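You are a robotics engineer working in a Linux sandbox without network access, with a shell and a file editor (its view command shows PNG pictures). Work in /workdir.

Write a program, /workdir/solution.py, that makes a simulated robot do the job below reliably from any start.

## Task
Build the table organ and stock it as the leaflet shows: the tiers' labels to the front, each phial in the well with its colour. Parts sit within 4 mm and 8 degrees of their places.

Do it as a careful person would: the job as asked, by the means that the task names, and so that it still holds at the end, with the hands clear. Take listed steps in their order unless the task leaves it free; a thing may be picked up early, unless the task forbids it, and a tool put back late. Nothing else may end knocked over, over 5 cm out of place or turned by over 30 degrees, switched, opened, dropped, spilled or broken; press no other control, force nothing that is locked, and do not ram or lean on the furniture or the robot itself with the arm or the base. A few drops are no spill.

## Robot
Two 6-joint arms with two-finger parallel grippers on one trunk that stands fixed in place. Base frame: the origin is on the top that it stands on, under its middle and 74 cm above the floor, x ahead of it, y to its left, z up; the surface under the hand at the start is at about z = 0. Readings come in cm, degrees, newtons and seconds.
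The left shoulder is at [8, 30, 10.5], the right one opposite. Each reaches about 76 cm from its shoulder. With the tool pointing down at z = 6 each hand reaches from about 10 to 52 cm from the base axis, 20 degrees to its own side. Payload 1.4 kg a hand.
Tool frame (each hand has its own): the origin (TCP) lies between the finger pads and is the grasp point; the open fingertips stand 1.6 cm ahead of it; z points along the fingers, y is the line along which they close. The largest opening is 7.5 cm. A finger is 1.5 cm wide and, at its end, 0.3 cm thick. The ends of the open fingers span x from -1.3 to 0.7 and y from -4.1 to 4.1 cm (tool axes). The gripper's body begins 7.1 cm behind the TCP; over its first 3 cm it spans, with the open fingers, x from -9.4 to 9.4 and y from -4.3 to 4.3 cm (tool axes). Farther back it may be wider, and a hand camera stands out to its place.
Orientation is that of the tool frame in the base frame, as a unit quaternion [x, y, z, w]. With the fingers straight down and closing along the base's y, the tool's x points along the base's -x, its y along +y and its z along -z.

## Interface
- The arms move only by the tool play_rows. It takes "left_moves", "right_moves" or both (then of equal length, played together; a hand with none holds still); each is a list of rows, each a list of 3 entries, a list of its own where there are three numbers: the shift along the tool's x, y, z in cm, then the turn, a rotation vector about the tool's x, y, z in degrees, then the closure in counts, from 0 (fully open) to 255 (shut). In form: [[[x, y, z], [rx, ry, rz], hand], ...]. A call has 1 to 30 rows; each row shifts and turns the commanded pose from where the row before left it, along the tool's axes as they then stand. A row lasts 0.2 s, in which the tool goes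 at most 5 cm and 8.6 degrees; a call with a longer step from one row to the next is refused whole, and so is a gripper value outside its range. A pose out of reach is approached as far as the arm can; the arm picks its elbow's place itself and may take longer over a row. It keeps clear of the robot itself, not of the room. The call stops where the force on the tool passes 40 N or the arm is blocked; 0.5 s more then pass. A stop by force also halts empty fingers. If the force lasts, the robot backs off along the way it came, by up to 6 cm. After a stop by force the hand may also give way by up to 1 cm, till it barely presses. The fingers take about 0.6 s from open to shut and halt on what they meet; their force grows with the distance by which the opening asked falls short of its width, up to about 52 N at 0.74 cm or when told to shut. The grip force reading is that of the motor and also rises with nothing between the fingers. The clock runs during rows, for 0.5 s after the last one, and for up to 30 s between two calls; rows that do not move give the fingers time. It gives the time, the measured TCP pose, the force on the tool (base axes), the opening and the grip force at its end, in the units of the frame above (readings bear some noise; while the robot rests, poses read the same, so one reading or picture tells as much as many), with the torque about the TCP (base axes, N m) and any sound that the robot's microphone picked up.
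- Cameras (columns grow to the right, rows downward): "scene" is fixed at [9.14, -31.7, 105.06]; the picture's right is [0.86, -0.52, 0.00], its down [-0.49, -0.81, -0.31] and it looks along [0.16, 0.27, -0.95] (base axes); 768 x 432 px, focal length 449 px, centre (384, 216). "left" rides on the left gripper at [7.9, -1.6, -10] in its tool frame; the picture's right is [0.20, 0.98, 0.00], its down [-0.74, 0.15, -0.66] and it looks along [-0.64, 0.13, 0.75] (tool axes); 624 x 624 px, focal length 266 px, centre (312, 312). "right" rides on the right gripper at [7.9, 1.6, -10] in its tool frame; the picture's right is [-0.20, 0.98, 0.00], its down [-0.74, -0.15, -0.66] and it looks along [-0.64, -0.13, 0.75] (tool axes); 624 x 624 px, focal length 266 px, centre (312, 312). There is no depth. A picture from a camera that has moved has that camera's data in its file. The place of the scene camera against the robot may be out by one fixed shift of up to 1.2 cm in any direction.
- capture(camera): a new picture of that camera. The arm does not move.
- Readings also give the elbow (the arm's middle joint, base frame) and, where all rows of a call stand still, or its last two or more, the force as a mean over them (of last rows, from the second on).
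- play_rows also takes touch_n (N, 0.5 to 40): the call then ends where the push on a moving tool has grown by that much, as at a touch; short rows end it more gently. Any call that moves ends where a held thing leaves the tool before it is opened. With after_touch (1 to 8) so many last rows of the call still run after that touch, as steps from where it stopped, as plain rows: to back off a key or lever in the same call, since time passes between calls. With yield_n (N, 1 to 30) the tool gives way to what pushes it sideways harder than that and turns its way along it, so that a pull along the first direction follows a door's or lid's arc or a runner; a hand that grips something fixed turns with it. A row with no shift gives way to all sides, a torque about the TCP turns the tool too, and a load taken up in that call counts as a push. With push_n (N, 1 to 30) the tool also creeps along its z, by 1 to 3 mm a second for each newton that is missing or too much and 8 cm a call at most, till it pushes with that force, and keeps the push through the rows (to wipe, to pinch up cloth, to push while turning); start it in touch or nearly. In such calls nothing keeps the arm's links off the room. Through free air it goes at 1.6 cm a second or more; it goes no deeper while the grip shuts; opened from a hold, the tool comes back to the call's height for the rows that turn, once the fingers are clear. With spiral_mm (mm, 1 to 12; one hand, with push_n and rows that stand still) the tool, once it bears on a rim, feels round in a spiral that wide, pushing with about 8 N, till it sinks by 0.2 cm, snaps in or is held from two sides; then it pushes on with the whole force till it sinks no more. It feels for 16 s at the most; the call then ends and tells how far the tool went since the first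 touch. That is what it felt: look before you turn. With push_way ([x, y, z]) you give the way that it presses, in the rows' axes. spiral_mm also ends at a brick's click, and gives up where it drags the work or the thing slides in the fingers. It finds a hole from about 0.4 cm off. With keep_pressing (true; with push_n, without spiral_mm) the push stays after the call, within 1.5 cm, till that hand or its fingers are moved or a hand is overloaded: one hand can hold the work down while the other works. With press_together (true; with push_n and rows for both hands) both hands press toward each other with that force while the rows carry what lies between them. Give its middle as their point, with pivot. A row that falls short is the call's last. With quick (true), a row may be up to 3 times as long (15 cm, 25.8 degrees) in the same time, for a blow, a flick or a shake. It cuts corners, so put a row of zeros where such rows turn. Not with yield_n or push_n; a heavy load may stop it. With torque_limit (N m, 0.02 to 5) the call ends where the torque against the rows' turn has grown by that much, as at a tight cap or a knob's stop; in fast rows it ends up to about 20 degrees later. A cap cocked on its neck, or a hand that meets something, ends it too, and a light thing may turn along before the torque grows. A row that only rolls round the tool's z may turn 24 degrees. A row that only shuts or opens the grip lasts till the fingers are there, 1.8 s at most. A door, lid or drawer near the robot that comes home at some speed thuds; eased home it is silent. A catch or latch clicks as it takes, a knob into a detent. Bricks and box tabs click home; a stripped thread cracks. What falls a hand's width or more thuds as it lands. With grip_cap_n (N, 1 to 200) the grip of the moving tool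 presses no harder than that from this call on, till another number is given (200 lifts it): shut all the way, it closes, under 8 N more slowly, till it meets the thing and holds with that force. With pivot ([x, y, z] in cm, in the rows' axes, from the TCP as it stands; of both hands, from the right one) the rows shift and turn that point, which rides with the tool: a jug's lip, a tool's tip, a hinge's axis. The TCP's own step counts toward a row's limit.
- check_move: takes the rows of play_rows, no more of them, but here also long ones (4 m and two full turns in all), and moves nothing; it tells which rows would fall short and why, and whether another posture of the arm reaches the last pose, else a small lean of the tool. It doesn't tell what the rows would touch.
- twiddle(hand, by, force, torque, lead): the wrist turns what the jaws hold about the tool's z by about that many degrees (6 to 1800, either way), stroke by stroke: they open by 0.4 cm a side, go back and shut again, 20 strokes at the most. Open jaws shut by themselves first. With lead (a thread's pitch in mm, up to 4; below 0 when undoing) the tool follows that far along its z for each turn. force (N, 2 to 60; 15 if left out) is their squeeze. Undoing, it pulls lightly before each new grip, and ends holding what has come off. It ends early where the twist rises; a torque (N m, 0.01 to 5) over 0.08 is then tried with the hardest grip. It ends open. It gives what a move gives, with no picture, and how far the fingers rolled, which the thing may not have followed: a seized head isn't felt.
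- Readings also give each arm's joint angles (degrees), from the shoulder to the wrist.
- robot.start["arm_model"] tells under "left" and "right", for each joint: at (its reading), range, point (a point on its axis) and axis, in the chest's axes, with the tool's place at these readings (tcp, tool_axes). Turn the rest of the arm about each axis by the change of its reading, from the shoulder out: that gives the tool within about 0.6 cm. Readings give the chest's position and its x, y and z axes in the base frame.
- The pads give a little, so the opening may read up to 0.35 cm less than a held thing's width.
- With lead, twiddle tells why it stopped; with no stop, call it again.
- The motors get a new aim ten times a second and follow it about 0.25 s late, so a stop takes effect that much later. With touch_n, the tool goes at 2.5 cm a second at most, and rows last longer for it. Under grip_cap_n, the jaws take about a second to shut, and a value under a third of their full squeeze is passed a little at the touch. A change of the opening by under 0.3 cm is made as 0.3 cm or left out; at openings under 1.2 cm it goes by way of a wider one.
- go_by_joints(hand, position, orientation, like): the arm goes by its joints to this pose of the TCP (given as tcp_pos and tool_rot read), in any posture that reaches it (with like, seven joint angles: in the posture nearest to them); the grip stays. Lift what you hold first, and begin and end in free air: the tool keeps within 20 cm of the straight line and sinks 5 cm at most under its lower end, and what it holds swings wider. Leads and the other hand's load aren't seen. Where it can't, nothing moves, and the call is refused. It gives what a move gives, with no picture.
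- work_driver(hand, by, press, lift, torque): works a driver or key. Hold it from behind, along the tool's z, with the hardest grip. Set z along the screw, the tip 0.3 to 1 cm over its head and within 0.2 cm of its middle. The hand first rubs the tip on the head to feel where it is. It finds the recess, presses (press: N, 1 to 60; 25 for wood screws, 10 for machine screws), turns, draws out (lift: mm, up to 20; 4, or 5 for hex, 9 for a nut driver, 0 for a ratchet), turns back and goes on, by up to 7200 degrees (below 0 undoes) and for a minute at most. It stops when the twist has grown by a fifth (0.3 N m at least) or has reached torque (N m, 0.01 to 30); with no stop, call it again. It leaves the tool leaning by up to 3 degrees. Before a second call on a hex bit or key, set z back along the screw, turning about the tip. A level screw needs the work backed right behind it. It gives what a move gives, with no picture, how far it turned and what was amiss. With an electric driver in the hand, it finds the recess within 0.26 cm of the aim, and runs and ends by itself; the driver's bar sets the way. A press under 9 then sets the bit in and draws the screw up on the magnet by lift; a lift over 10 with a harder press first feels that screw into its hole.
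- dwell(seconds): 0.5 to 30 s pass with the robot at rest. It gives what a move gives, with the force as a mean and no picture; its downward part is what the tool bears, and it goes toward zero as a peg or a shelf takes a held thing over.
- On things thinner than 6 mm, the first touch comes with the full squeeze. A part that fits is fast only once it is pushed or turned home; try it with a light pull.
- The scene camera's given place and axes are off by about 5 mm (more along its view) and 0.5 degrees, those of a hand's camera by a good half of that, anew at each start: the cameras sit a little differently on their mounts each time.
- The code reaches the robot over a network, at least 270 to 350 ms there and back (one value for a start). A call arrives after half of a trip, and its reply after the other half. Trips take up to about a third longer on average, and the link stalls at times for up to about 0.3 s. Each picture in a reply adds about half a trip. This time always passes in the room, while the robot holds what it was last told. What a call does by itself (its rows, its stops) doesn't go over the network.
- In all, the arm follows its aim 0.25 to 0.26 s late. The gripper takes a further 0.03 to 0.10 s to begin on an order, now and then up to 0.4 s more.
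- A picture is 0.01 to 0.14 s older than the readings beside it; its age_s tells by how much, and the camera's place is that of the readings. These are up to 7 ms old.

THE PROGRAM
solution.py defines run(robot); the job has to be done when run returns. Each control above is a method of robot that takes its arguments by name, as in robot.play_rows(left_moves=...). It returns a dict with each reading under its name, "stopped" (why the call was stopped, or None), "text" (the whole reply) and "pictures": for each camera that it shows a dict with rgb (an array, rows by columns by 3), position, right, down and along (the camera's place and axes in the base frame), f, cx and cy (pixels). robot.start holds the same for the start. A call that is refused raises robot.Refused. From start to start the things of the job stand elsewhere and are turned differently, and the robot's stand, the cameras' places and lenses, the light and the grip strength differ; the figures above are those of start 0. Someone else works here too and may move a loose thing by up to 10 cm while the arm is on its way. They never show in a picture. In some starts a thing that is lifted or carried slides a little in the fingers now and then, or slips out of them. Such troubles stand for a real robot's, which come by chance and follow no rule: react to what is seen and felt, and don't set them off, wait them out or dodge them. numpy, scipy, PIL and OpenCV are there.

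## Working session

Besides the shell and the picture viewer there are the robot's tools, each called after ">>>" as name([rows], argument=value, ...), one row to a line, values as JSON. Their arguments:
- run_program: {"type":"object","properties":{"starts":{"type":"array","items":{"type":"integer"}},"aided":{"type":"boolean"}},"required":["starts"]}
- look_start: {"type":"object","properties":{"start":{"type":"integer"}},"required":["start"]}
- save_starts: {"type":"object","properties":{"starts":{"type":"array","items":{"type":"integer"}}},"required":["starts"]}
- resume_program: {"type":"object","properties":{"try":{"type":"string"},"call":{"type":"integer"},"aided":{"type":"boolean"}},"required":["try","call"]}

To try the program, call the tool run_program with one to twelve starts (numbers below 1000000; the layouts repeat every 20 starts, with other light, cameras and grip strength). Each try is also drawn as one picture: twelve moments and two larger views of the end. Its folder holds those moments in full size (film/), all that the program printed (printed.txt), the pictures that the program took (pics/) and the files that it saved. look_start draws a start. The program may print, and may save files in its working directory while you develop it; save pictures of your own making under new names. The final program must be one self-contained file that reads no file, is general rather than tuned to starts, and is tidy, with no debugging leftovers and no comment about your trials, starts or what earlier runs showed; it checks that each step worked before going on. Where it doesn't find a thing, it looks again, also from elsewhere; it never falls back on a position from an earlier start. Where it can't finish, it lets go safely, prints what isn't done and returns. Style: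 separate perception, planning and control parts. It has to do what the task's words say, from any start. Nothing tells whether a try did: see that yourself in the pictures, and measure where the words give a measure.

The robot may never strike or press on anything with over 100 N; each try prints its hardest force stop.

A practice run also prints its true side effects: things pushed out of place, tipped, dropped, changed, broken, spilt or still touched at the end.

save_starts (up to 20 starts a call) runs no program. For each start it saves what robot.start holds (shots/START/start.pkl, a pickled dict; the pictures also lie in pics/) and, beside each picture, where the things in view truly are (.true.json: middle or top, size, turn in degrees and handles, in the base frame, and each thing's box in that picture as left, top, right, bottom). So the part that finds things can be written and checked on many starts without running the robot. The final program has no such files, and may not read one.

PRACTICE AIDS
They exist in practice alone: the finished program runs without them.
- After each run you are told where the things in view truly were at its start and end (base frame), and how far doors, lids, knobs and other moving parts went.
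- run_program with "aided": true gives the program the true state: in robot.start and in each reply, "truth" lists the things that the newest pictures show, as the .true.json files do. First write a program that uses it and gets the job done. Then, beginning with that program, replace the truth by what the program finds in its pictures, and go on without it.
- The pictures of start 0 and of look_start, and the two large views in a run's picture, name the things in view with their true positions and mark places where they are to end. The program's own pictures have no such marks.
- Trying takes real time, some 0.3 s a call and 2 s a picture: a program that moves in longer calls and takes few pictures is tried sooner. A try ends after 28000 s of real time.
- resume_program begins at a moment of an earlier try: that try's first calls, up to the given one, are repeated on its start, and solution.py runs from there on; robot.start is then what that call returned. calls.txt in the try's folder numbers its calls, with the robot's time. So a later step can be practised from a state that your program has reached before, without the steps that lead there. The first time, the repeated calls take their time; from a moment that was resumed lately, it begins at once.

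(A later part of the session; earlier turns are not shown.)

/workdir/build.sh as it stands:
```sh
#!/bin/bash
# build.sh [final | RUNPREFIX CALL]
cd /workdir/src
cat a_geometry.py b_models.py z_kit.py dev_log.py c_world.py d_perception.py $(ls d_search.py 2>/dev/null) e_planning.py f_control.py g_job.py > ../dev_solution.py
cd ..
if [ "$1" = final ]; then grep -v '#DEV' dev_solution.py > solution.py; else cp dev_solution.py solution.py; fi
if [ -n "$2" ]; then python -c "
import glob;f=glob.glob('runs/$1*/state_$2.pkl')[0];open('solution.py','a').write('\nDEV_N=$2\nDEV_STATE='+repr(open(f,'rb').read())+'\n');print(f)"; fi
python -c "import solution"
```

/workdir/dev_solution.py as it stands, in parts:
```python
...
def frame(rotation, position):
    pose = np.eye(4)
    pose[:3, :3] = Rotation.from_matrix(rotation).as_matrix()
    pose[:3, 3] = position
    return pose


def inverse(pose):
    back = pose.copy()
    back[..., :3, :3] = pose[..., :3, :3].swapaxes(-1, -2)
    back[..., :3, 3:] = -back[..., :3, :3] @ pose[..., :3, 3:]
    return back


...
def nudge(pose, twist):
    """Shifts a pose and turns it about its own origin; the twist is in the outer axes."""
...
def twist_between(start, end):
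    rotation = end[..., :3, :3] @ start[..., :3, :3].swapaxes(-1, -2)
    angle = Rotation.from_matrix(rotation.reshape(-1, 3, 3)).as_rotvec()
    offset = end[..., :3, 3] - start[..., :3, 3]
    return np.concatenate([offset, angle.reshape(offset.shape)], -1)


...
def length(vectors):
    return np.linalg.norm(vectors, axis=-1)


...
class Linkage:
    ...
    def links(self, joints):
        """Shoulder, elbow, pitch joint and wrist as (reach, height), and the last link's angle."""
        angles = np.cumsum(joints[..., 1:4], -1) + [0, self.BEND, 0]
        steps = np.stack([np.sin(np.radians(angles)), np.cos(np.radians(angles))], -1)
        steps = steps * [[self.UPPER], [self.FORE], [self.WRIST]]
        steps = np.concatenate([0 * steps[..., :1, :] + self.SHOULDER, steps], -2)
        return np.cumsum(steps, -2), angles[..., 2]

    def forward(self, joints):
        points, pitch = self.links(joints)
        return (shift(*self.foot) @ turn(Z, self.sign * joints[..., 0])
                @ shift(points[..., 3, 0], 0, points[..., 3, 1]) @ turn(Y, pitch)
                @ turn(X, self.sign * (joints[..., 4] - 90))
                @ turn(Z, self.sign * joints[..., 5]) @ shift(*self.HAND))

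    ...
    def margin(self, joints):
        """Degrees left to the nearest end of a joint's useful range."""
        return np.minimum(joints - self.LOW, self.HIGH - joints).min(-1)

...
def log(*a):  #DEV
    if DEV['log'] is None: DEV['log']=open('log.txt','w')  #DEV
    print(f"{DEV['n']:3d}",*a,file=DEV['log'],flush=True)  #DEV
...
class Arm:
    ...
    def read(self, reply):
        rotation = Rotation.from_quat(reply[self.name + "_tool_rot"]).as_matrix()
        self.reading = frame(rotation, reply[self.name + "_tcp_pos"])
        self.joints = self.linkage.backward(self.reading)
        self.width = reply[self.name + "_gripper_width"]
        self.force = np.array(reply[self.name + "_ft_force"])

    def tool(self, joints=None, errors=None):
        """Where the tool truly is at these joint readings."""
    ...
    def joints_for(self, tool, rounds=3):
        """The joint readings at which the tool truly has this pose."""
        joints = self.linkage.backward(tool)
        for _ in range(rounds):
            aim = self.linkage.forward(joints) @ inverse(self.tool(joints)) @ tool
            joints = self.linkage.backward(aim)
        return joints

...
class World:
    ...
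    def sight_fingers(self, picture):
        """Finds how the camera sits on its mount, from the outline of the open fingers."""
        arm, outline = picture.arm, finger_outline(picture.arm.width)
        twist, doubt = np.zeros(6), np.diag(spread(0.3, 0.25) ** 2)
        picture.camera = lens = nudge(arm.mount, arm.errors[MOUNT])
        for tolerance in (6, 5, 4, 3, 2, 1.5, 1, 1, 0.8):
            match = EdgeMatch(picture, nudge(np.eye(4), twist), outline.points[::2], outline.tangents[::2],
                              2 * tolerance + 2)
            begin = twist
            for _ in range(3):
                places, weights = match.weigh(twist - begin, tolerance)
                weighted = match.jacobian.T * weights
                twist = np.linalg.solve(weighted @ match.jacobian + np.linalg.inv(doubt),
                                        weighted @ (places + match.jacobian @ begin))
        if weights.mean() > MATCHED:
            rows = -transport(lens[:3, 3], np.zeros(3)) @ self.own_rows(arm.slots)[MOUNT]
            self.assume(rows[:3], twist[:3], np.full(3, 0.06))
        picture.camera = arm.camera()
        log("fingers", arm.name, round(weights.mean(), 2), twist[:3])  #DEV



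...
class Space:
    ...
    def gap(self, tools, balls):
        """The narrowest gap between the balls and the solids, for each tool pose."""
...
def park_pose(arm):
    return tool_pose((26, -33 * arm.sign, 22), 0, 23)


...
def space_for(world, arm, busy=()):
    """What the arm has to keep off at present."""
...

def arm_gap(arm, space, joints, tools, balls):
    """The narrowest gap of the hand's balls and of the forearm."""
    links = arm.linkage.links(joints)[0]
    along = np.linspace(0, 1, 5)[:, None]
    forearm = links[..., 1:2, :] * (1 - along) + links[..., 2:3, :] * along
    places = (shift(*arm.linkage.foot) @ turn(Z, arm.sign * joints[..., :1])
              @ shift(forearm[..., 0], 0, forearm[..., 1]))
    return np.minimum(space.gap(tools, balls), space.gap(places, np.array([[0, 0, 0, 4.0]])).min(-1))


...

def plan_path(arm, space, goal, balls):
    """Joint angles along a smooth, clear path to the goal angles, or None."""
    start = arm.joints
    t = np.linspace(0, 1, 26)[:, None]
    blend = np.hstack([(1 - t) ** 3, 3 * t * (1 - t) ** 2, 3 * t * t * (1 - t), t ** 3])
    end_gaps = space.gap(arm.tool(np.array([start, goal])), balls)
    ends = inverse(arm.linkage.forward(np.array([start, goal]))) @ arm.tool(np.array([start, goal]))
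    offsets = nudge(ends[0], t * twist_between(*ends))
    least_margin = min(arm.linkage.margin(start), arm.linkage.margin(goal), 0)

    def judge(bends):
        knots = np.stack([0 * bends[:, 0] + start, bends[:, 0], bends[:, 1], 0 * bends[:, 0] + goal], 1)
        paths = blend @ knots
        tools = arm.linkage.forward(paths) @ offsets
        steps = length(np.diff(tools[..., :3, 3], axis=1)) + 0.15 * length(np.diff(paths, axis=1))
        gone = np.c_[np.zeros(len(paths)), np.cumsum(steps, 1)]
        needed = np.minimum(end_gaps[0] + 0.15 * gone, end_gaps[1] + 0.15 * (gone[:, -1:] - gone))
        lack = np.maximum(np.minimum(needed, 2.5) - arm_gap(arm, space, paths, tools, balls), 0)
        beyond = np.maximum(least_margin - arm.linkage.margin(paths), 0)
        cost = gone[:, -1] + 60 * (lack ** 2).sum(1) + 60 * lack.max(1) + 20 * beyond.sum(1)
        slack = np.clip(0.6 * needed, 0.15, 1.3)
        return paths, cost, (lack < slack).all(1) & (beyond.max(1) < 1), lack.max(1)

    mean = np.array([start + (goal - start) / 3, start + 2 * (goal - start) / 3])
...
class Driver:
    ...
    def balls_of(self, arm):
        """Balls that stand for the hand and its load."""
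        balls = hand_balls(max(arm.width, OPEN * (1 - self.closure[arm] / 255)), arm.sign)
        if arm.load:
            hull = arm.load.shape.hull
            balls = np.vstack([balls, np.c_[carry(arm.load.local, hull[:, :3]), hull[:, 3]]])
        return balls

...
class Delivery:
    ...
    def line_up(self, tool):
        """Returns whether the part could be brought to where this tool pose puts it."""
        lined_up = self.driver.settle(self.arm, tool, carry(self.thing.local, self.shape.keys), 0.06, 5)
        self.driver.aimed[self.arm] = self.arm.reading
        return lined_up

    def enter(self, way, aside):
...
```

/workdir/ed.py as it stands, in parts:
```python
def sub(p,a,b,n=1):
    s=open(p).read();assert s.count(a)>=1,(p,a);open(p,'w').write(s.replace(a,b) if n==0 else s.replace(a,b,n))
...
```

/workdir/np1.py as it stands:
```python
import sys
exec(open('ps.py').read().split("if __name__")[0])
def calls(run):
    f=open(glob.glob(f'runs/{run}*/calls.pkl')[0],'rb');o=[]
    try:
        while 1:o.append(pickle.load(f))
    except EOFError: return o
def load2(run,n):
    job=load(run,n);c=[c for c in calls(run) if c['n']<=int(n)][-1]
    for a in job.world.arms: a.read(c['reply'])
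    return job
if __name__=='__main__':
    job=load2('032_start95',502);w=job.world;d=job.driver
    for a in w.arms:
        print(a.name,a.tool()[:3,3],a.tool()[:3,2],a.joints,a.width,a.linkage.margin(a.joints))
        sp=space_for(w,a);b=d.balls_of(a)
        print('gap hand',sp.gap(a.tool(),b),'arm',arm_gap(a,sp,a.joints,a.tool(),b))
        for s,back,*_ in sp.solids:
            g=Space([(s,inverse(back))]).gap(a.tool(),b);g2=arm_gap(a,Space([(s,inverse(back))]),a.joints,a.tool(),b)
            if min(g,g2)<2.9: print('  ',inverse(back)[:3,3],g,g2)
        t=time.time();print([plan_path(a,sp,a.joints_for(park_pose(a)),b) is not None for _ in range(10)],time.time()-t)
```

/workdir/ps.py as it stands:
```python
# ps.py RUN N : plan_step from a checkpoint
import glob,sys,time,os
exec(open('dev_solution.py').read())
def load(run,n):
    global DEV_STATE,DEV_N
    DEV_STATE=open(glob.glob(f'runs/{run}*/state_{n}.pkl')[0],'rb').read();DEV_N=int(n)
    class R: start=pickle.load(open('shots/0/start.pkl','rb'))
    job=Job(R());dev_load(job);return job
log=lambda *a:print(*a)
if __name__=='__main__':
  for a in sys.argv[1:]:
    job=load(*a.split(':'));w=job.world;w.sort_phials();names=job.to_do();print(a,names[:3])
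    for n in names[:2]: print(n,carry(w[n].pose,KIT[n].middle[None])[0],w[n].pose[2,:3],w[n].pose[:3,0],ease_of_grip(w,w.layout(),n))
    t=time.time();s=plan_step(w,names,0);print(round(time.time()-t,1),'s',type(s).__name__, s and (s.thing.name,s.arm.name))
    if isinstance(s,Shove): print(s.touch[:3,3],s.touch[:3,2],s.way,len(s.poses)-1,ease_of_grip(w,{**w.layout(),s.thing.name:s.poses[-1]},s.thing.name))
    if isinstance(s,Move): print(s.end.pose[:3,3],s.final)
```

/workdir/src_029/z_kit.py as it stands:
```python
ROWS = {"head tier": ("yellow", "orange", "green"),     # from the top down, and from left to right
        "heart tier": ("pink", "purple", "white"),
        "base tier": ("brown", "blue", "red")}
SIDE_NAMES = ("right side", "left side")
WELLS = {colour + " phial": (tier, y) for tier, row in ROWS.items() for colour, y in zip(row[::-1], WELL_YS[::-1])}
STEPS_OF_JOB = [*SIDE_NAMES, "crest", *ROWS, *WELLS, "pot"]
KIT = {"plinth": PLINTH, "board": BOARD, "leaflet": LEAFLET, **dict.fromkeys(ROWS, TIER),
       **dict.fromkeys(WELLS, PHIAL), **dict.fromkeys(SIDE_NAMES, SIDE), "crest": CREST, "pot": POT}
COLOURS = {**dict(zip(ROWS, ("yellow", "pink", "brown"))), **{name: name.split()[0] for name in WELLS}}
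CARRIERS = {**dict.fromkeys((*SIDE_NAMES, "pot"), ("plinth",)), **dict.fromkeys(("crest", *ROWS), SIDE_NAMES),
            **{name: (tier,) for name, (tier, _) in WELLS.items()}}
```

```bash
cd /workdir && sed -n '/^FIXTURES/,+12p;/^def hand_balls/,/^$/p;/^IDLE_HAND/,+4p;/^class Linkage/,/^# ====/p' src/b_models.py | head -150; grep -n "TIER" src/b_models.py
```

```text
def hand_balls(opening, sign):
    """Balls (centre, radius) that stand for the hand; sign is -1 for the left one."""
    balls = []
    for z, near, far, thickness in FINGER:
        for x in np.linspace(near, far, round((near - far) / (1 - z / 6)) + 1):
            for y in (opening / 2, opening / 2 + thickness):
                balls += [(x, y, z, 0), (x, -y, z, 0)]
    for x in np.linspace(-8.7, -0.9, 6):
        balls += [(x, y, -7.3, 0.9) for y in np.linspace(-3.6, 3.6, 5)]
    balls += [(x, y, -9.4, 2.2) for x in (-7.6, -4.8, -2) for y in (-2.5, 0, 2.5)]
    balls += [(-4.4, 0, -17.5, 9), (8.73, 1.7 * sign, -11.2, 2.3)]
    balls += [(x, 0.2 * x * sign, -12, 1.3) for x in (2, 4, 6)]
    return np.array(balls)

FIXTURES, IDLE_HAND, BUSY_HAND = fixture_shape(), hand_shape(0), hand_shape(2.5)


class Linkage:
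class Linkage:
    """One arm's kinematics. The left arm (sign -1) is the mirror image of the right one."""
    """One arm's kinematics. The left arm (sign -1) is the mirror image of the right one."""


    UPPER, FORE, BEND, WRIST = 26.4, 25.22, -13.76, 7.4
    UPPER, FORE, BEND, WRIST = 26.4, 25.22, -13.76, 7.4
    SHOULDER, HAND = np.array([2.0, 10.5]), np.array([4.4, 0.0, 16.65])
    SHOULDER, HAND = np.array([2.0, 10.5]), np.array([4.4, 0.0, 16.65])
    LOW = np.array([-110, -80, 28, -87, 12, -117])
    LOW = np.array([-110, -80, 28, -87, 12, -117])
    HIGH = np.array([110, 110, 160, 87, 168, 117])
    HIGH = np.array([110, 110, 160, 87, 168, 117])


    def __init__(self, sign):
    def __init__(self, sign):
        self.sign = sign
        self.sign = sign
        self.foot = np.array([6.0, -30.0 * sign, 0.0])

    def links(self, joints):
        """Shoulder, elbow, pitch joint and wrist as (reach, height), and the last link's angle."""
        angles = np.cumsum(joints[..., 1:4], -1) + [0, self.BEND, 0]
        steps = np.stack([np.sin(np.radians(angles)), np.cos(np.radians(angles))], -1)
        steps = steps * [[self.UPPER], [self.FORE], [self.WRIST]]
        steps = np.concatenate([0 * steps[..., :1, :] + self.SHOULDER, steps], -2)
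        return np.cumsum(steps, -2), angles[..., 2]

    def forward(self, joints):
        points, pitch = self.links(joints)
        return (shift(*self.foot) @ turn(Z, self.sign * joints[..., 0])
                @ shift(points[..., 3, 0], 0, points[..., 3, 1]) @ turn(Y, pitch)
                @ turn(X, self.sign * (joints[..., 4] - 90))
                @ turn(Z, self.sign * joints[..., 5]) @ shift(*self.HAND))

    def backward(self, tool):
        """Joint angles for a tool pose; out of reach, the elbow comes out below its range."""
        wrist = tool[..., :3, 3] - tool[..., :3, :3] @ self.HAND - self.foot
        swing = np.degrees(np.arctan2(wrist[..., Y], wrist[..., X]))
        axes = turn(Z, -swing) @ tool
        pitch = np.arctan2(axes[..., 0, 2], axes[..., 2, 2]) % (2 * np.pi)
        yaw = -np.degrees(np.arcsin(np.clip(axes[..., 1, 2], -1, 1)))
        roll = np.degrees(np.arctan2(axes[..., 1, 0], axes[..., 1, 1]))
        out = length(wrist[..., :2]) - self.WRIST * np.sin(pitch) - self.SHOULDER[0]
        up = wrist[..., Z] - self.WRIST * np.cos(pitch) - self.SHOULDER[1]
        cosine = (out ** 2 + up ** 2 - self.UPPER ** 2 - self.FORE ** 2) / (2 * self.UPPER * self.FORE)
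        fold = np.arccos(np.clip(cosine, -1, 1))
        lean = np.degrees(np.arctan2(out, up) - np.arctan2(
            self.FORE * np.sin(fold), self.UPPER + self.FORE * np.cos(fold)))
        elbow = np.degrees(fold) - self.BEND
        return np.stack([self.sign * swing, lean, elbow, np.degrees(pitch) - lean - elbow,
                         90 + self.sign * yaw, self.sign * roll], -1)

    def margin(self, joints):
        """Degrees left to the nearest end of a joint's useful range."""
        return np.minimum(joints - self.LOW, self.HIGH - joints).min(-1)

    def gravity_levers(self, joints):
        """How far the hand's weight sinks per turn of each joint, in units of 30 cm a radian."""
        probes = joints[..., None, :] + np.vstack([np.zeros(6), np.eye(6)])
        height = (self.forward(probes) @ [-4, 0, -11, 1])[..., Z]
        return np.degrees(height[..., :1] - height[..., 1:]) / 30


169:TIER_TOP, WELL_FLOOR, WELL_YS = 1.67, 0.5, (5.0, 0.0, -5.0)
294:    shape.block((-2.3, 2.3), (-10, 10), (FOOT, TIER_TOP))
296:        shape.circle(0, y, TIER_TOP, 0.4)
298:        shape.circle(0, y, TIER_TOP, 1.4)
299:    shape.paint("own", (-1.6, 0, 1.6), (-7.4, -2.5, 2.5, 7.4), TIER_TOP)
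300:    shape.paint("own", (-1.5, 1.5), (-9.3, 9.3), (0, TIER_TOP))
355:SIDE, CREST, TIER, PHIAL, POT = side_shape(), crest_shape(), tier_shape(), phial_shape(), pot_shape()
```

```bash
cd /workdir && sed -n '/^def fixture_shape/,/^FIXTURES/p;/^def tier_shape/,/^def phial_shape/p;/^def side_shape/,/^def crest_shape/p' src/b_models.py; sed -n '/^Grip/,+3p;/    def grip/,/^$/p;/    def finish/,/^$/p' src/b_models.py; grep -n "FINGER =" -A4 src/b_models.py
```

```text
def side_shape():
    shape = Shape("side")
    fronts = [x for x, _ in STEPS] + [POST_X]
    slot = (FORK_X - SLOT / 2, FORK_X + SLOT / 2)
    profile = [(-8.48, FOOT)]
    for (x, z), back, pin in zip(STEPS, fronts[1:], PIN_XS):
        profile += [(x, z), (back, z)]
        shape.box((x, 8.48), (-0.485, 0.485), (0, z))
        shape.drum(pin, 0, 0.345, (z, z + 1.2), outlined=True)
        for height, radius in ((0, 0.345), (1.28, 0.345), (PIN_HEIGHT, 0.2)):
            shape.circle(pin, 0, z + height, radius)
        shape.paint("wood", (x + 1.2, x + 3.6), (-0.5, 0.5), (z - 0.7, z / 2 + 0.6))
        shape.paint("wood", (x + 0.8, x + 4), 0, z)
        shape.paint("wood", x, 0, z - 0.6)
    profile += [(POST_X, POST_TOP), (slot[0], POST_TOP), (slot[0], FORK_BOTTOM),
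                (slot[1], FORK_BOTTOM), (slot[1], POST_TOP), (8.48, POST_TOP), (8.48, FOOT)]
    for y in (-0.485, 0.485):
        shape.loop([(x, y, z) for x, z in profile])
    for x, z in profile:
        shape.line((x, -0.45, z), (x, 0.45, z))
    shape.box((POST_X, 8.48), (-0.485, 0.485), (0, FORK_BOTTOM))
    for xs in ((POST_X, slot[0]), (slot[1], 8.48)):
        shape.box(xs, (-0.485, 0.485), (0, POST_TOP))
    shape.paint("wood", FORK_X, (-0.5, 0.5), (3, 6, 9, 11.5))
    shape.paint("wood", POST_X, 0, (9.5, 12))
    shape.keys = np.array([(-8.5, 0, 0), (8.5, 0, 0)])
    shape.racks = [shift(RACK_X, y) @ turn(Z, way) for y in SIDE_RACK_YS for way in (0, 180)]
    # The channel's ends have no lead-in: the heel goes in first and slides back to the wall.
    x, z, pitch = np.transpose([(-0.35, 0.35, 3), (-0.35, -0.5, 3), (0.2, -0.5, 3), (0.2, -0.5, 0)])
    shape.way_in = shift(8.5 + x, 0, z) @ turn(Y, pitch) @ shift(-8.5)
    # By the top step; by the post from the front or from behind; across the post when it lies flat.
    for x, z, heading, cost in ((2.9, 5.7, 0, 0), (3.4, 6.1, 0, 0.3), (FORK_X, 11.8, 0, 4), (FORK_X, 11.8, 180, 4)):
        for tilt in range(25 if z < 7 else 15, 61, 5):
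            shape.grips.append(Grip(tool_pose((x, 0, z), heading, tilt), 0.94, 2.6, cost + abs(tilt - 35) / 20))
    for heading in (-90, 90):
        for tilt in (-45, -52, -60):
            tips = tool_pose((FORK_X, 0, 10.9), heading, tilt)
            shape.grips.append(Grip(tips @ shift(z=-1.75), 2.1, 3.8, 8, (0, 0, -3.5)))
    return shape.finish(turn(X, 90), turn(X, -90))


def crest_shape():
def tier_shape():
    shape = Shape("tier")
    shape.block((-2.3, 2.3), (-10, 10), (FOOT, TIER_TOP))
    for y in (-CHANNEL_Y, CHANNEL_Y):
        shape.circle(0, y, TIER_TOP, 0.4)
    for y in WELL_YS:
        shape.circle(0, y, TIER_TOP, 1.4)
    shape.paint("own", (-1.6, 0, 1.6), (-7.4, -2.5, 2.5, 7.4), TIER_TOP)
    shape.paint("own", (-1.5, 1.5), (-9.3, 9.3), (0, TIER_TOP))
    shape.paint("own", (-2.3, 2.3), (-9, 9), 0.8)
    shape.keys = np.array([(0, -CHANNEL_Y, 0), (0, CHANNEL_Y, 0)])
    # A finger in each of two wells; one in the middle well and one on the front; right across.
    for x, y, headings, width, opening, cost in (
            (0, -2.5, (0, 180), 2.1, 3.9, 0), (0, 2.5, (0, 180), 2.1, 3.9, 0),
            (-1.75, 0, (-90, 90), 0.8, 2.6, 1.5), (0, 0, (-90, 90), 4.55, 6.0, 0)):
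        for heading in headings:
            for tilt in (10, 15, 20, 25, 30):
                tips = tool_pose((x, y, WELL_FLOOR + 0.42), heading, tilt)
                shape.grips.append(Grip(tips @ shift(0.05, 0, -1.55), width, opening,
                                        cost + abs(tilt - 20) / 15, (0, 0, -3.5)))
    return shape.finish(turn(Y, 90), turn(Y, 180), turn(Y, 270))


def round_grips(shape, heights, width):
    """Grips at each lean, from straight above to that for a piece that lies on its side."""
    shape.round, shape.squeeze = True, 35
    shape.twins = turn(Z, np.arange(0, 360, 10))
    for height, cost in heights:
        for tilt in [*range(15, 66, 5), *range(80, 131, 10), -60, -70, -80]:
            pose = tool_pose((0, 0, height), 0, tilt) @ shift(z=-0.4 if 0 < tilt < 55 else -0.75)
            shape.grips.append(Grip(pose, width, width + 1.55, cost + min(abs(tilt - 30), 40) / 20))


def phial_shape():
def fixture_shape():
    """The camera pole between the arms, and the arms' feet."""
    shape = Shape("fixtures")
    shape.drum(2, 0, 5, (0, 60))
    for y in (-30, 30):
        shape.drum(6, y, 6, (0, 15))
    return shape.finish()


def hand_shape(sway):
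    """The other hand, with room for it to sway."""
    shape = Shape("hand")
    shape.box((-10, 1), (-6.5, 6.5), (-7, 1.6))
    shape.box((-14 - sway, 11 + sway), (-6 - sway, 6 + sway), (-27, -7 + sway))
    return shape.finish()


FIXTURES, IDLE_HAND, BUSY_HAND = fixture_shape(), hand_shape(0), hand_shape(2.5)
Grip = namedtuple("Grip", "pose width opening cost away", defaults=[(0, 0, -5.5)])


STEP = 0.15     # between the samples on an edge
    def finish(self, *lying):
        reach = self.drums[:, 2:3]
        corners = np.vstack([self.boxes.reshape(-1, 3), self.points,
                             np.c_[self.drums[:, :2] - reach, self.drums[:, 3]],
                             np.c_[self.drums[:, :2] + reach, self.drums[:, 4]]])
        limits = np.transpose([corners.min(0), corners.max(0)])
        self.corners = np.stack(np.meshgrid(*limits), -1).reshape(-1, 3)
        self.middle = limits.mean(1)
        self.radius = length(self.corners - self.middle).max()
        inner = RANDOM.uniform(*limits.T, (3000, 3))
        self.centre = np.average(inner, 0, (self.distance(inner) < 0) + 1e-9)
        self.core = inner[(self.distance(inner) < -0.3) & (inner[:, Z] > 1.5 * self.round)][:30]   # never in a well
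        self.rests += [self.grounded(attitude) for attitude in lying]
        return self

358:FINGER = ((1.55, 0.8, -0.55, 0.3), (0.8, 0.8, -1.2, 0.33), (0, 0.8, -1.8, 0.42),
359-          (-0.7, 0.8, -2.35, 0.55), (-1.4, 0.8, -2.9, 0.7), (-2.5, 0.7, -3.8, 1.25),
360-          (-3.8, 0.6, -5.5, 1.85), (-4.5, 0.6, -7.3, 2.2), (-5.1, 0.5, -9.3, 2.5), (-6.3, 0.5, -9.3, 2.5))
361-
362-
```

```bash
cd /workdir && cat > rs.py <<'E'
# real slips: where was the thing
import glob,re
for r in sorted(glob.glob('runs/0[12]*')+glob.glob('runs/03*')):
    try: L=open(r+'/log.txt').read().splitlines()
    except: continue
    for i,l in enumerate(L):
        if 'slipped out' in l:
            mv=[x for x in L[:i] if 'MOVE' in x or 'DROP' in x or 'SET DOWN' in x]
            if mv and 'MOVE' in mv[-1]:
                f=[x for x in L[i:] if 'FOUND' in x][:1]
                st=[x for x in L[max(0,i-3):i] if 'STOP' in x]
                print(r[5:],mv[-1][4:60],'|',st and st[-1][11:32],'|',f and f[0][6:])
E
python rs.py | cut -c1-200
```

```text
016_start43 MOVE head tier right 0.8 final tilt 10 t=258 | stopped in row 8 (rig | search head tier FOUND 1 1.21 0.93 [ 30.84 -32.47   2.01] -87 1.0
023_start83 MOVE crest right 0.72 final tilt 35 t=173 rss=421 | stopped in row 3 (rig | search crest FOUND 1 1.04 0.79 [ 28.94 -28.58   3.24] 90 1.0
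023_start83 MOVE base tier right 2.1 final tilt 20 t=388 rss=444 | stopped in row 12 (ri | search base tier FOUND 1 1.16 0.93 [ 33.64 -39.65   2.03] 111 1.0
023_start84 MOVE heart tier right 2.1 final tilt 20 t=295 rss=446 | stopped in row 5 (rig | search heart tier FOUND 1 1.03 0.83 [ 35.42 -44.31   2.08] -91 1.0
023_start91 MOVE heart tier right 2.1 final tilt 20 t=433 rss=504 | stopped in row 7 (rig | search heart tier FOUND 1 1.13 0.91 [ 38.59 -46.08   2.11] 93 1.0
026_start138 MOVE head tier right 0.8 final tilt 15 t=405 rss=441 | stopped in row 6 (rig | search head tier FOUND 1 1.17 0.91 [ 35.09 -29.19   1.96] 94 0.99
030_start40 MOVE crest right 0.72 final tilt 45 t=177 rss=425 | stopped in row 7 (rig | search crest FOUND 1 1.11  0.8 [ 37.03 -21.16   2.55] 74 0.07
030_start43 MOVE crest right 4.3 [ 20.3  -61.48   0.67] tilt 90 t=35 | stopped in row 9 (rig | search crest FOUND 1 1.12  0.83 [ 44.13 -30.82   1.34] 127 0.03
030_start71 MOVE right side right 0.94 final tilt 45 t=183 rss=495 | stopped in row 8 (rig | search right side FOUND 1 1.13 FLOATS 0.8 [12.42 54.08 10.67] 133 -0.1
032_start28 MOVE right side right 0.94 final tilt 50 t=625 rss=534 | stopped in row 6 (rig | search right side FOUND 1 1.15  0.82 [ 36.83 -55.81   7.42] -16 1.0
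```

```bash
cd /workdir && cat > np2.py <<'E'
exec(open('np1.py').read().split("if __name__=='__main__':\n    job")[0])
job=load2('032_start95',502);w=job.world;d=job.driver;a=w.arms[0];sp=space_for(w,a);b=d.balls_of(a)
g=a.joints_for(park_pose(a));print(g)
for t in np.linspace(0,1,15):
    j=a.joints+(g-a.joints)*t;T=a.tool(j);print(round(t,2),T[:3,3],sp.gap(T,b),arm_gap(a,sp,j,T,b[:1]+[0,0,-500,0]))
print(a.linkage.links(a.joints)[0])
E
export OMP_NUM_THREADS=1; python np2.py
```

```text
[ -8.7  -22.61  99.96  79.38  88.88  -9.61]
0.0 [29.77 -5.87 14.47] 1.9927095 0.29890838
0.07 [32.68 -1.75 15.51] 0.025421798 3.0
0.14 [34.86  2.51 16.41] 1.4835632 3.0
0.21 [36.33  6.77 17.18] 1.3833951 3.0
0.29 [37.12 10.92 17.85] 3.0 3.0
0.36 [37.32 14.85 18.42] 3.0 3.0
0.43 [36.99 18.48 18.92] 3.0 3.0
0.5 [36.22 21.74 19.36] 3.0 3.0
0.57 [35.1  24.6  19.75] 3.0 3.0
0.64 [33.74 27.02 20.13] 3.0 3.0
0.71 [32.22 29.   20.49] 3.0 3.0
0.79 [30.62 30.56 20.85] 3.0 3.0
0.86 [29.01 31.72 21.21] 3.0 3.0
0.93 [27.45 32.52 21.6 ] 3.0 3.0
1.0 [26. 33. 22.] 3.0 3.0
[[ 2.   10.5 ]
 [19.64 30.14]
 [44.64 26.77]
 [42.69 19.63]]
```

```bash
cd /workdir && cp -r src src_032 && cat ed.py && cat > /tmp/e1.py <<'E'
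import sys; sys.path.insert(0,'/workdir')
from ed import *
# forearm and hand judged apart
sub(L,'''def arm_gap(arm, space, joints, tools, balls):
    """The narrowest gap of the hand's balls and of the forearm."""
''','''def arm_gaps(arm, space, joints, tools, balls):
    """The narrowest gap of the hand's balls, and that of the forearm."""
''')
sub(L,'''    return np.minimum(space.gap(tools, balls), space.gap(places, np.array([[0, 0, 0, 4.0]])).min(-1))
''','''    return np.array([space.gap(tools, balls), space.gap(places, np.array([[0, 0, 0, 4.0]])).min(-1)])


def arm_gap(arm, space, joints, tools, balls):
    return arm_gaps(arm, space, joints, tools, balls).min(0)
''')
sub(L,'''def plan_path(arm, space, goal, balls):
    """Joint angles along a smooth, clear path to the goal angles, or None."""
''','''def plan_path(arm, space, goal, balls, room):
    """Joint angles along a smooth path to the goal angles, with about this much room all round; or None."""
''')
sub(L,'''    end_gaps = space.gap(arm.tool(np.array([start, goal])), balls)
    ends = inverse(arm.linkage.forward(np.array([start, goal]))) @ arm.tool(np.array([start, goal]))
    offsets = nudge(ends[0], t * twist_between(*ends))
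''','''    ends = np.array([start, goal])
    first_gaps, last_gaps = arm_gaps(arm, space, ends, arm.tool(ends), balls).T[..., None, None]
    offsets = inverse(arm.linkage.forward(ends)) @ arm.tool(ends)
    offsets = nudge(offsets[0], t * twist_between(*offsets))
''')
sub(L,'''        needed = np.minimum(end_gaps[0] + 0.15 * gone, end_gaps[1] + 0.15 * (gone[:, -1:] - gone))
        lack = np.maximum(np.minimum(needed, 2.5) - arm_gap(arm, space, paths, tools, balls), 0)
        beyond = np.maximum(least_margin - arm.linkage.margin(paths), 0)
        cost = gone[:, -1] + 60 * (lack ** 2).sum(1) + 60 * lack.max(1) + 20 * beyond.sum(1)
        slack = np.clip(0.6 * needed, 0.15, 1.3)
        return paths, cost, (lack < slack).all(1) & (beyond.max(1) < 1), lack.max(1)
''','''        needed = np.minimum(np.minimum(first_gaps + 0.15 * gone, last_gaps + 0.15 * (gone[:, -1:] - gone)), room)
        lacks = np.maximum(needed - arm_gaps(arm, space, paths, tools, balls), 0)
        lack, beyond = lacks.max(0), np.maximum(least_margin - arm.linkage.margin(paths), 0)
        cost = gone[:, -1] + 60 * (lack ** 2).sum(1) + 60 * lack.max(1) + 20 * beyond.sum(1)
        clear = (lacks < np.clip(0.6 * needed, 0.15, 1.3)).all((0, 2)) & (beyond.max(1) < 1)
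        return paths, cost, clear, lack.max(1)
''')
sub(C,'''        for _ in range(3):
            path = plan_path(arm, space_for(self.world, arm), goal, self.balls_of(arm))
''','''        for room in (2.5, 2.5, 2.5, 1.5, 1):
            path = plan_path(arm, space_for(self.world, arm), goal, self.balls_of(arm), room)
''')
# no push piles up
sub(C,'''        self.driver.aimed[self.arm] = self.arm.reading
        return lined_up
''','''        if lined_up:
            self.driver.aimed[self.arm] = self.arm.reading
        return lined_up
''')
E
python /tmp/e1.py && ./build.sh && sed -i 's/park_pose(a)),b) is/park_pose(a)),b,2.5) is/' np1.py && OMP_NUM_THREADS=1 python np1.py
```

```text
def sub(p,a,b,n=1):
    s=open(p).read();assert s.count(a)>=1,(p,a);open(p,'w').write(s.replace(a,b) if n==0 else s.replace(a,b,n))
def between(p,a,b,new):
    s=open(p).read();i=s.index(a);j=s.index(b,i);open(p,'w').write(s[:i]+new+s[j:])
A,M,K,W,P,S,L,C,J=('src/'+n+'.py' for n in 'a_geometry b_models z_kit c_world d_perception d_search e_planning f_control g_job'.split())
left [29.77 -5.87 14.47] [ 0.82  0.3  -0.49] [ 80.74  41.93  69.5   83.85 151.38 -70.77] 4.2 3.146594762127762
gap hand 1.9927095 arm 0.29890838
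   [34.79 -9.15  8.3 ] 1.9927095 1.9927095
   [0. 0. 0.] 2.5193162 0.29890838
[True, True, True, True, True, True, True, True, True, True] 0.5118300914764404
right [ 25.7  -32.91  22.06] [ 0.39 -0.01 -0.92] [ -8.75 -21.95 100.27  80.61  87.54  -6.9 ] 4.26 6.391781204398612
gap hand 3.0 arm 3.0
[True, True, True, True, True, True, True, True, True, True] 0.03651165962219238
```

```bash
cd /workdir && cat > tm.py <<'E'
exec(open('np1.py').read().split("if __name__=='__main__':\n    job")[0])
def pose(r,a): return frame(Rotation.from_quat(r[a+'_tool_rot']).as_matrix(),r[a+'_tcp_pos'])
allm=[]
for r in sorted(glob.glob('runs/02[35]*')+glob.glob('runs/03[02]*')):
    C_=calls(r[5:]);out=[]
    for p,c in zip(C_,C_[1:]):
        if c['options'] or c['reply']['stopped']: continue
        T=pose(p['reply'],c['arm']);T0=T
        for s,w,_ in c['rows']: T=T@nudge(np.eye(4),np.r_[s,np.radians(w)])
        e=twist_between(T,pose(c['reply'],c['arm']))
        if length(T[:3,3]-T0[:3,3])>3:
            allm.append(np.r_[length(e[:3]),np.degrees(length(e[3:])),length(np.array(c['reply'][c['arm']+'_ft_force']))])
            if length(e[:3])>1.3 or np.degrees(length(e[3:]))>4: out.append((c['n'],round(length(e[:3]),1),round(np.degrees(length(e[3:]))),round(allm[-1][2])))
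    print(r[5:],out)
print(np.percentile(allm,[50,90,99,99.9],axis=0))
E
OMP_NUM_THREADS=1 python tm.py | cut -c1-260
```

```text
023_start83 []
023_start84 []
023_start87 []
023_start91 []
023_start95 []
023_start96 []
025_start100 []
025_start106 []
025_start110 []
025_start113 []
025_start118 []
025_start119 []
030_start40 [(123, 1.6, 4, 2)]
030_start43 []
030_start47 []
030_start62 []
030_start71 [(306, 1.7, 7, 2), (379, 1.8, 7, 1), (453, 1.4, 7, 1)]
030_start77 []
032_start22 []
032_start28 [(429, 1.2, 4, 1)]
032_start31 [(71, 3.1, 8, 13), (106, 7.0, 19, 17), (186, 2.8, 25, 3), (189, 1.5, 2, 10), (288, 1.7, 6, 8), (291, 1.5, 6, 2), (366, 3.1, 17, 2), (625, 2.8, 9, 12), (685, 11.3, 5, 3), (714, 6.5, 11, 4)]
032_start56 []
032_start79 []
032_start95 []
[[ 0.17  0.39  1.52]
 [ 0.31  0.68  2.92]
 [ 0.92  2.24  5.14]
 [ 5.78 15.81 11.51]]
```

```bash
cd /workdir && sed -n '/^class Shape/,/    def line/p' src/b_models.py && sed -n '/^def crest_shape/,/^def tier_shape/p;/^def phial_shape/,/^def leaflet/p' src/b_models.py | head -120
```

```text
class Shape:
    """A part in its own frame: origin at the middle of its foot, front toward -x."""

    def __init__(self, name):
        self.name = name
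        self.points = np.zeros((0, 3))      # samples on the edges
        self.tangents = np.zeros((0, 3))
        self.outlines = np.zeros((0, 4))    # samples on round sides: axis point, +-radius
        self.boxes = np.zeros((0, 2, 3))    # solids: low and high corner
        self.drums = np.zeros((0, 5))       # solids: x, y, radius, bottom, top
        self.spots = np.zeros((0, 3))       # points on the faces, with their paints
        self.paints = []
        self.grips = []
        self.twins = np.eye(4)[None]        # turns that leave the part as it was
        self.rests = [np.eye(4)]            # the ways it can lie on a level top, upright first
        self.racks = []                     # where the board has a rack for it
        self.keys = np.zeros((1, 3))        # the points that have to meet its seat
        self.way_in = shift(z=[0.35, -0.5])  # poses from the rim of its seat; the first is in free air
        self.ledge = 0                      # how far over its seat a wider piece of it has to pass the rim
        self.round = False
        self.delicate = False               # its seat gives way: no pushing, and the other hand watches
        self.squeeze = 200

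    def add_edge(self, points, tangents):
        self.points = np.vstack([self.points, points])
        self.tangents = np.vstack([self.tangents, np.broadcast_to(tangents, points.shape)])

    def line(self, start, end):
def crest_shape():
    shape = Shape("crest")
    shape.block((-0.363, 0.363), (-10.34, 10.34), (0.08, 4.35))
    for way in (-1, 1):
        shape.block((-0.67, 0.67), (way * 7.57, way * 8.12), (COLLAR_BOTTOM, 4.36))
    shape.paint("dark wood", (-0.38, 0.38), (-9.4, -6.8, 6.8, 9.4), (1.8, 3.2))
    shape.paint("dark wood", (-0.38, 0.38), (-4, 0, 4), 3.9)
    shape.paint("dark wood", 0, np.linspace(-6, 6, 5), 4.3)
    shape.twins = turn(Z, np.array([0, 180]))
    shape.racks = [shift(RACK_X, CREST_RACK_Y) @ turn(Z, 90)]
    shape.delicate = True
    # Leaning forward, it dips its front edge into the forks, bears on their front prongs and slides down them.
    lean, gap, dip = np.transpose([(25, 0.6, 0), (25, 0.3, 0.52), (25, -0.3, 0.52), (25, -1.3, 0.37),
                                   (12, -1.3, 0.42), (8, -1.1, 0.8), (0, -0.3, 0.95)])
    shape.way_in = shift(-SLOT / 2) @ turn(Y, -lean) @ shift(gap + 0.363, 0, -dip)
    shape.ledge = POST_TOP - FORK_BOTTOM - COLLAR_BOTTOM
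    shape.keys = np.array([(0, -CHANNEL_Y, 0), (0, CHANNEL_Y, 0)])
    for y, z, cost in ((0, 3.4, 0), (1.5, 3.3, 0.6), (-3, 3.3, 1.5)):
        for tilt in range(10, 61, 5):
            pose = tool_pose((0, y, z), 90, tilt)
            shape.grips.append(Grip(pose, 0.72, 2.6, cost + abs(tilt - 30) / 20, 3.4 * pose[Z, :3]))
    # By its top and bottom edges when it lies flat, as deep as there is room under it.
    for y, heading, tilt in product(range(-6, 7, 3), (-90, 90), (10, 25, 40)):
        for depth, cost in ((0.05, 13), (0.3, 8), (0.8, 6))[:3 if abs(y) < 6 else 1]:
            tips = shift(depth, y, 2.2) @ turn(Y, -90) @ tool_pose((0, 0, 0), heading, tilt)
            shape.grips.append(Grip(tips @ shift(z=-1.55), 4.3, 5.8, cost + abs(y) / 2, (0, 0, -3.5)))
    return shape.finish(turn(Y, 90))


def tier_shape():
def phial_shape():
    shape = Shape("phial")
    shape.drum(0, 0, 1.35, (0.13, 3.61), outlined=True)
    shape.drum(0, 0, 1.05, (4.29, 5.92), outlined=True)
    shape.drum(0, 0, 1.05, (3.4, 4.5))
    for z, radius in ((0.13, 1.35), (1.27, 1.35), (4.29, 1.05), (5.92, 1.05)):
        shape.circle(0, 0, z, radius)
    shape.paint("own", (-0.45, 0, 0.45), (-0.45, 0, 0.45), 5.95)
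    shape.paint_round("own", 1.06, 5.1)
    shape.paint_round("black", 1.36, 0.65)
    round_grips(shape, ((2.9, 0), (3.2, 0.3)), 2.65)
    return shape.finish(turn(Y, 90))


def pot_shape():
    shape = Shape("pot")
    shape.drum(0, 0, 1.4, (0, 3.39), outlined=True)
    for z, radius in ((FOOT, 1.4), (3.39, 1.4), (3.39, 1.15)):
        shape.circle(0, 0, z, radius)
    shape.drum(0, 0, 0.6, (3.39, 6.1))
    shape.paint_round("white", 1.43, (0.9, 2.5))
    shape.paint_round("black", 0.88, 3.4)
    shape.paint_round("white", 0.58, (4.5, 5.5))
    shape.paint("white", (-0.2, 0.2), (-0.2, 0.2), 6.1)
    shape.paint("white", (-0.6, 0.6), (-0.6, 0.6), -0.01)
    round_grips(shape, ((2.4, 0), (2.7, 0.3)), 2.7)
    return shape.finish(turn(Y, 90))


BOARD, PLINTH, LEAFLET = board_shape(), plinth_shape(), leaflet_shape()
SIDE, CREST, TIER, PHIAL, POT = side_shape(), crest_shape(), tier_shape(), phial_shape(), pot_shape()

# Cuts through a finger: z, near and far x, thickness (tool axes).
FINGER = ((1.55, 0.8, -0.55, 0.3), (0.8, 0.8, -1.2, 0.33), (0, 0.8, -1.8, 0.42),
          (-0.7, 0.8, -2.35, 0.55), (-1.4, 0.8, -2.9, 0.7), (-2.5, 0.7, -3.8, 1.25),
          (-3.8, 0.6, -5.5, 1.85), (-4.5, 0.6, -7.3, 2.2), (-5.1, 0.5, -9.3, 2.5), (-6.3, 0.5, -9.3, 2.5))


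def hand_balls(opening, sign):
    """Balls (centre, radius) that stand for the hand; sign is -1 for the left one."""
    balls = []
    for z, near, far, thickness in FINGER:
        for x in np.linspace(near, far, round((near - far) / (1 - z / 6)) + 1):
            for y in (opening / 2, opening / 2 + thickness):
                balls += [(x, y, z, 0), (x, -y, z, 0)]
    for x in np.linspace(-8.7, -0.9, 6):
        balls += [(x, y, -7.3, 0.9) for y in np.linspace(-3.6, 3.6, 5)]
    balls += [(x, y, -9.4, 2.2) for x in (-7.6, -4.8, -2) for y in (-2.5, 0, 2.5)]
    balls += [(-4.4, 0, -17.5, 9), (8.73, 1.7 * sign, -11.2, 2.3)]
    balls += [(x, 0.2 * x * sign, -12, 1.3) for x in (2, 4, 6)]
    return np.array(balls)


def finger_outline(opening):
    """The edges of the open fingers that the hand's camera sees."""
    shape = Shape("fingers")
    near = ((0.81, 0.1, 1.55), (0.81, 0.65, -1.36), (0.51, 2.5, -5.14), (0.51, 2.5, -6.3))
    far = ((0.81, 0, 1.55), (-0.53, 0, 1.55), (-2.19, 0, -0.5), (-3.22, 0, -2.1), (-4.34, 0, -3.7))
    for way in (-1, 1):
        for chain in (near, far):
            chain = (np.array(chain) + [0, opening / 2, 0]) * [1, way, 1]
            for start, end in zip(chain, chain[1:]):
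                shape.line(start, end)
    return shape.finish()


def fixture_shape():
    """The camera pole between the arms, and the arms' feet."""
    shape = Shape("fixtures")
    shape.drum(2, 0, 5, (0, 60))
    for y in (-30, 30):
        shape.drum(6, y, 6, (0, 15))
    return shape.finish()


def hand_shape(sway):
    """The other hand, with room for it to sway."""
    shape = Shape("hand")
    shape.box((-10, 1), (-6.5, 6.5), (-7, 1.6))
    shape.box((-14 - sway, 11 + sway), (-6 - sway, 6 + sway), (-27, -7 + sway))
    return shape.finish()


FIXTURES, IDLE_HAND, BUSY_HAND = fixture_shape(), hand_shape(0), hand_shape(2.5)


class Linkage:
    """One arm's kinematics. The left arm (sign -1) is the mirror image of the right one."""

    UPPER, FORE, BEND, WRIST = 26.4, 25.22, -13.76, 7.4
```

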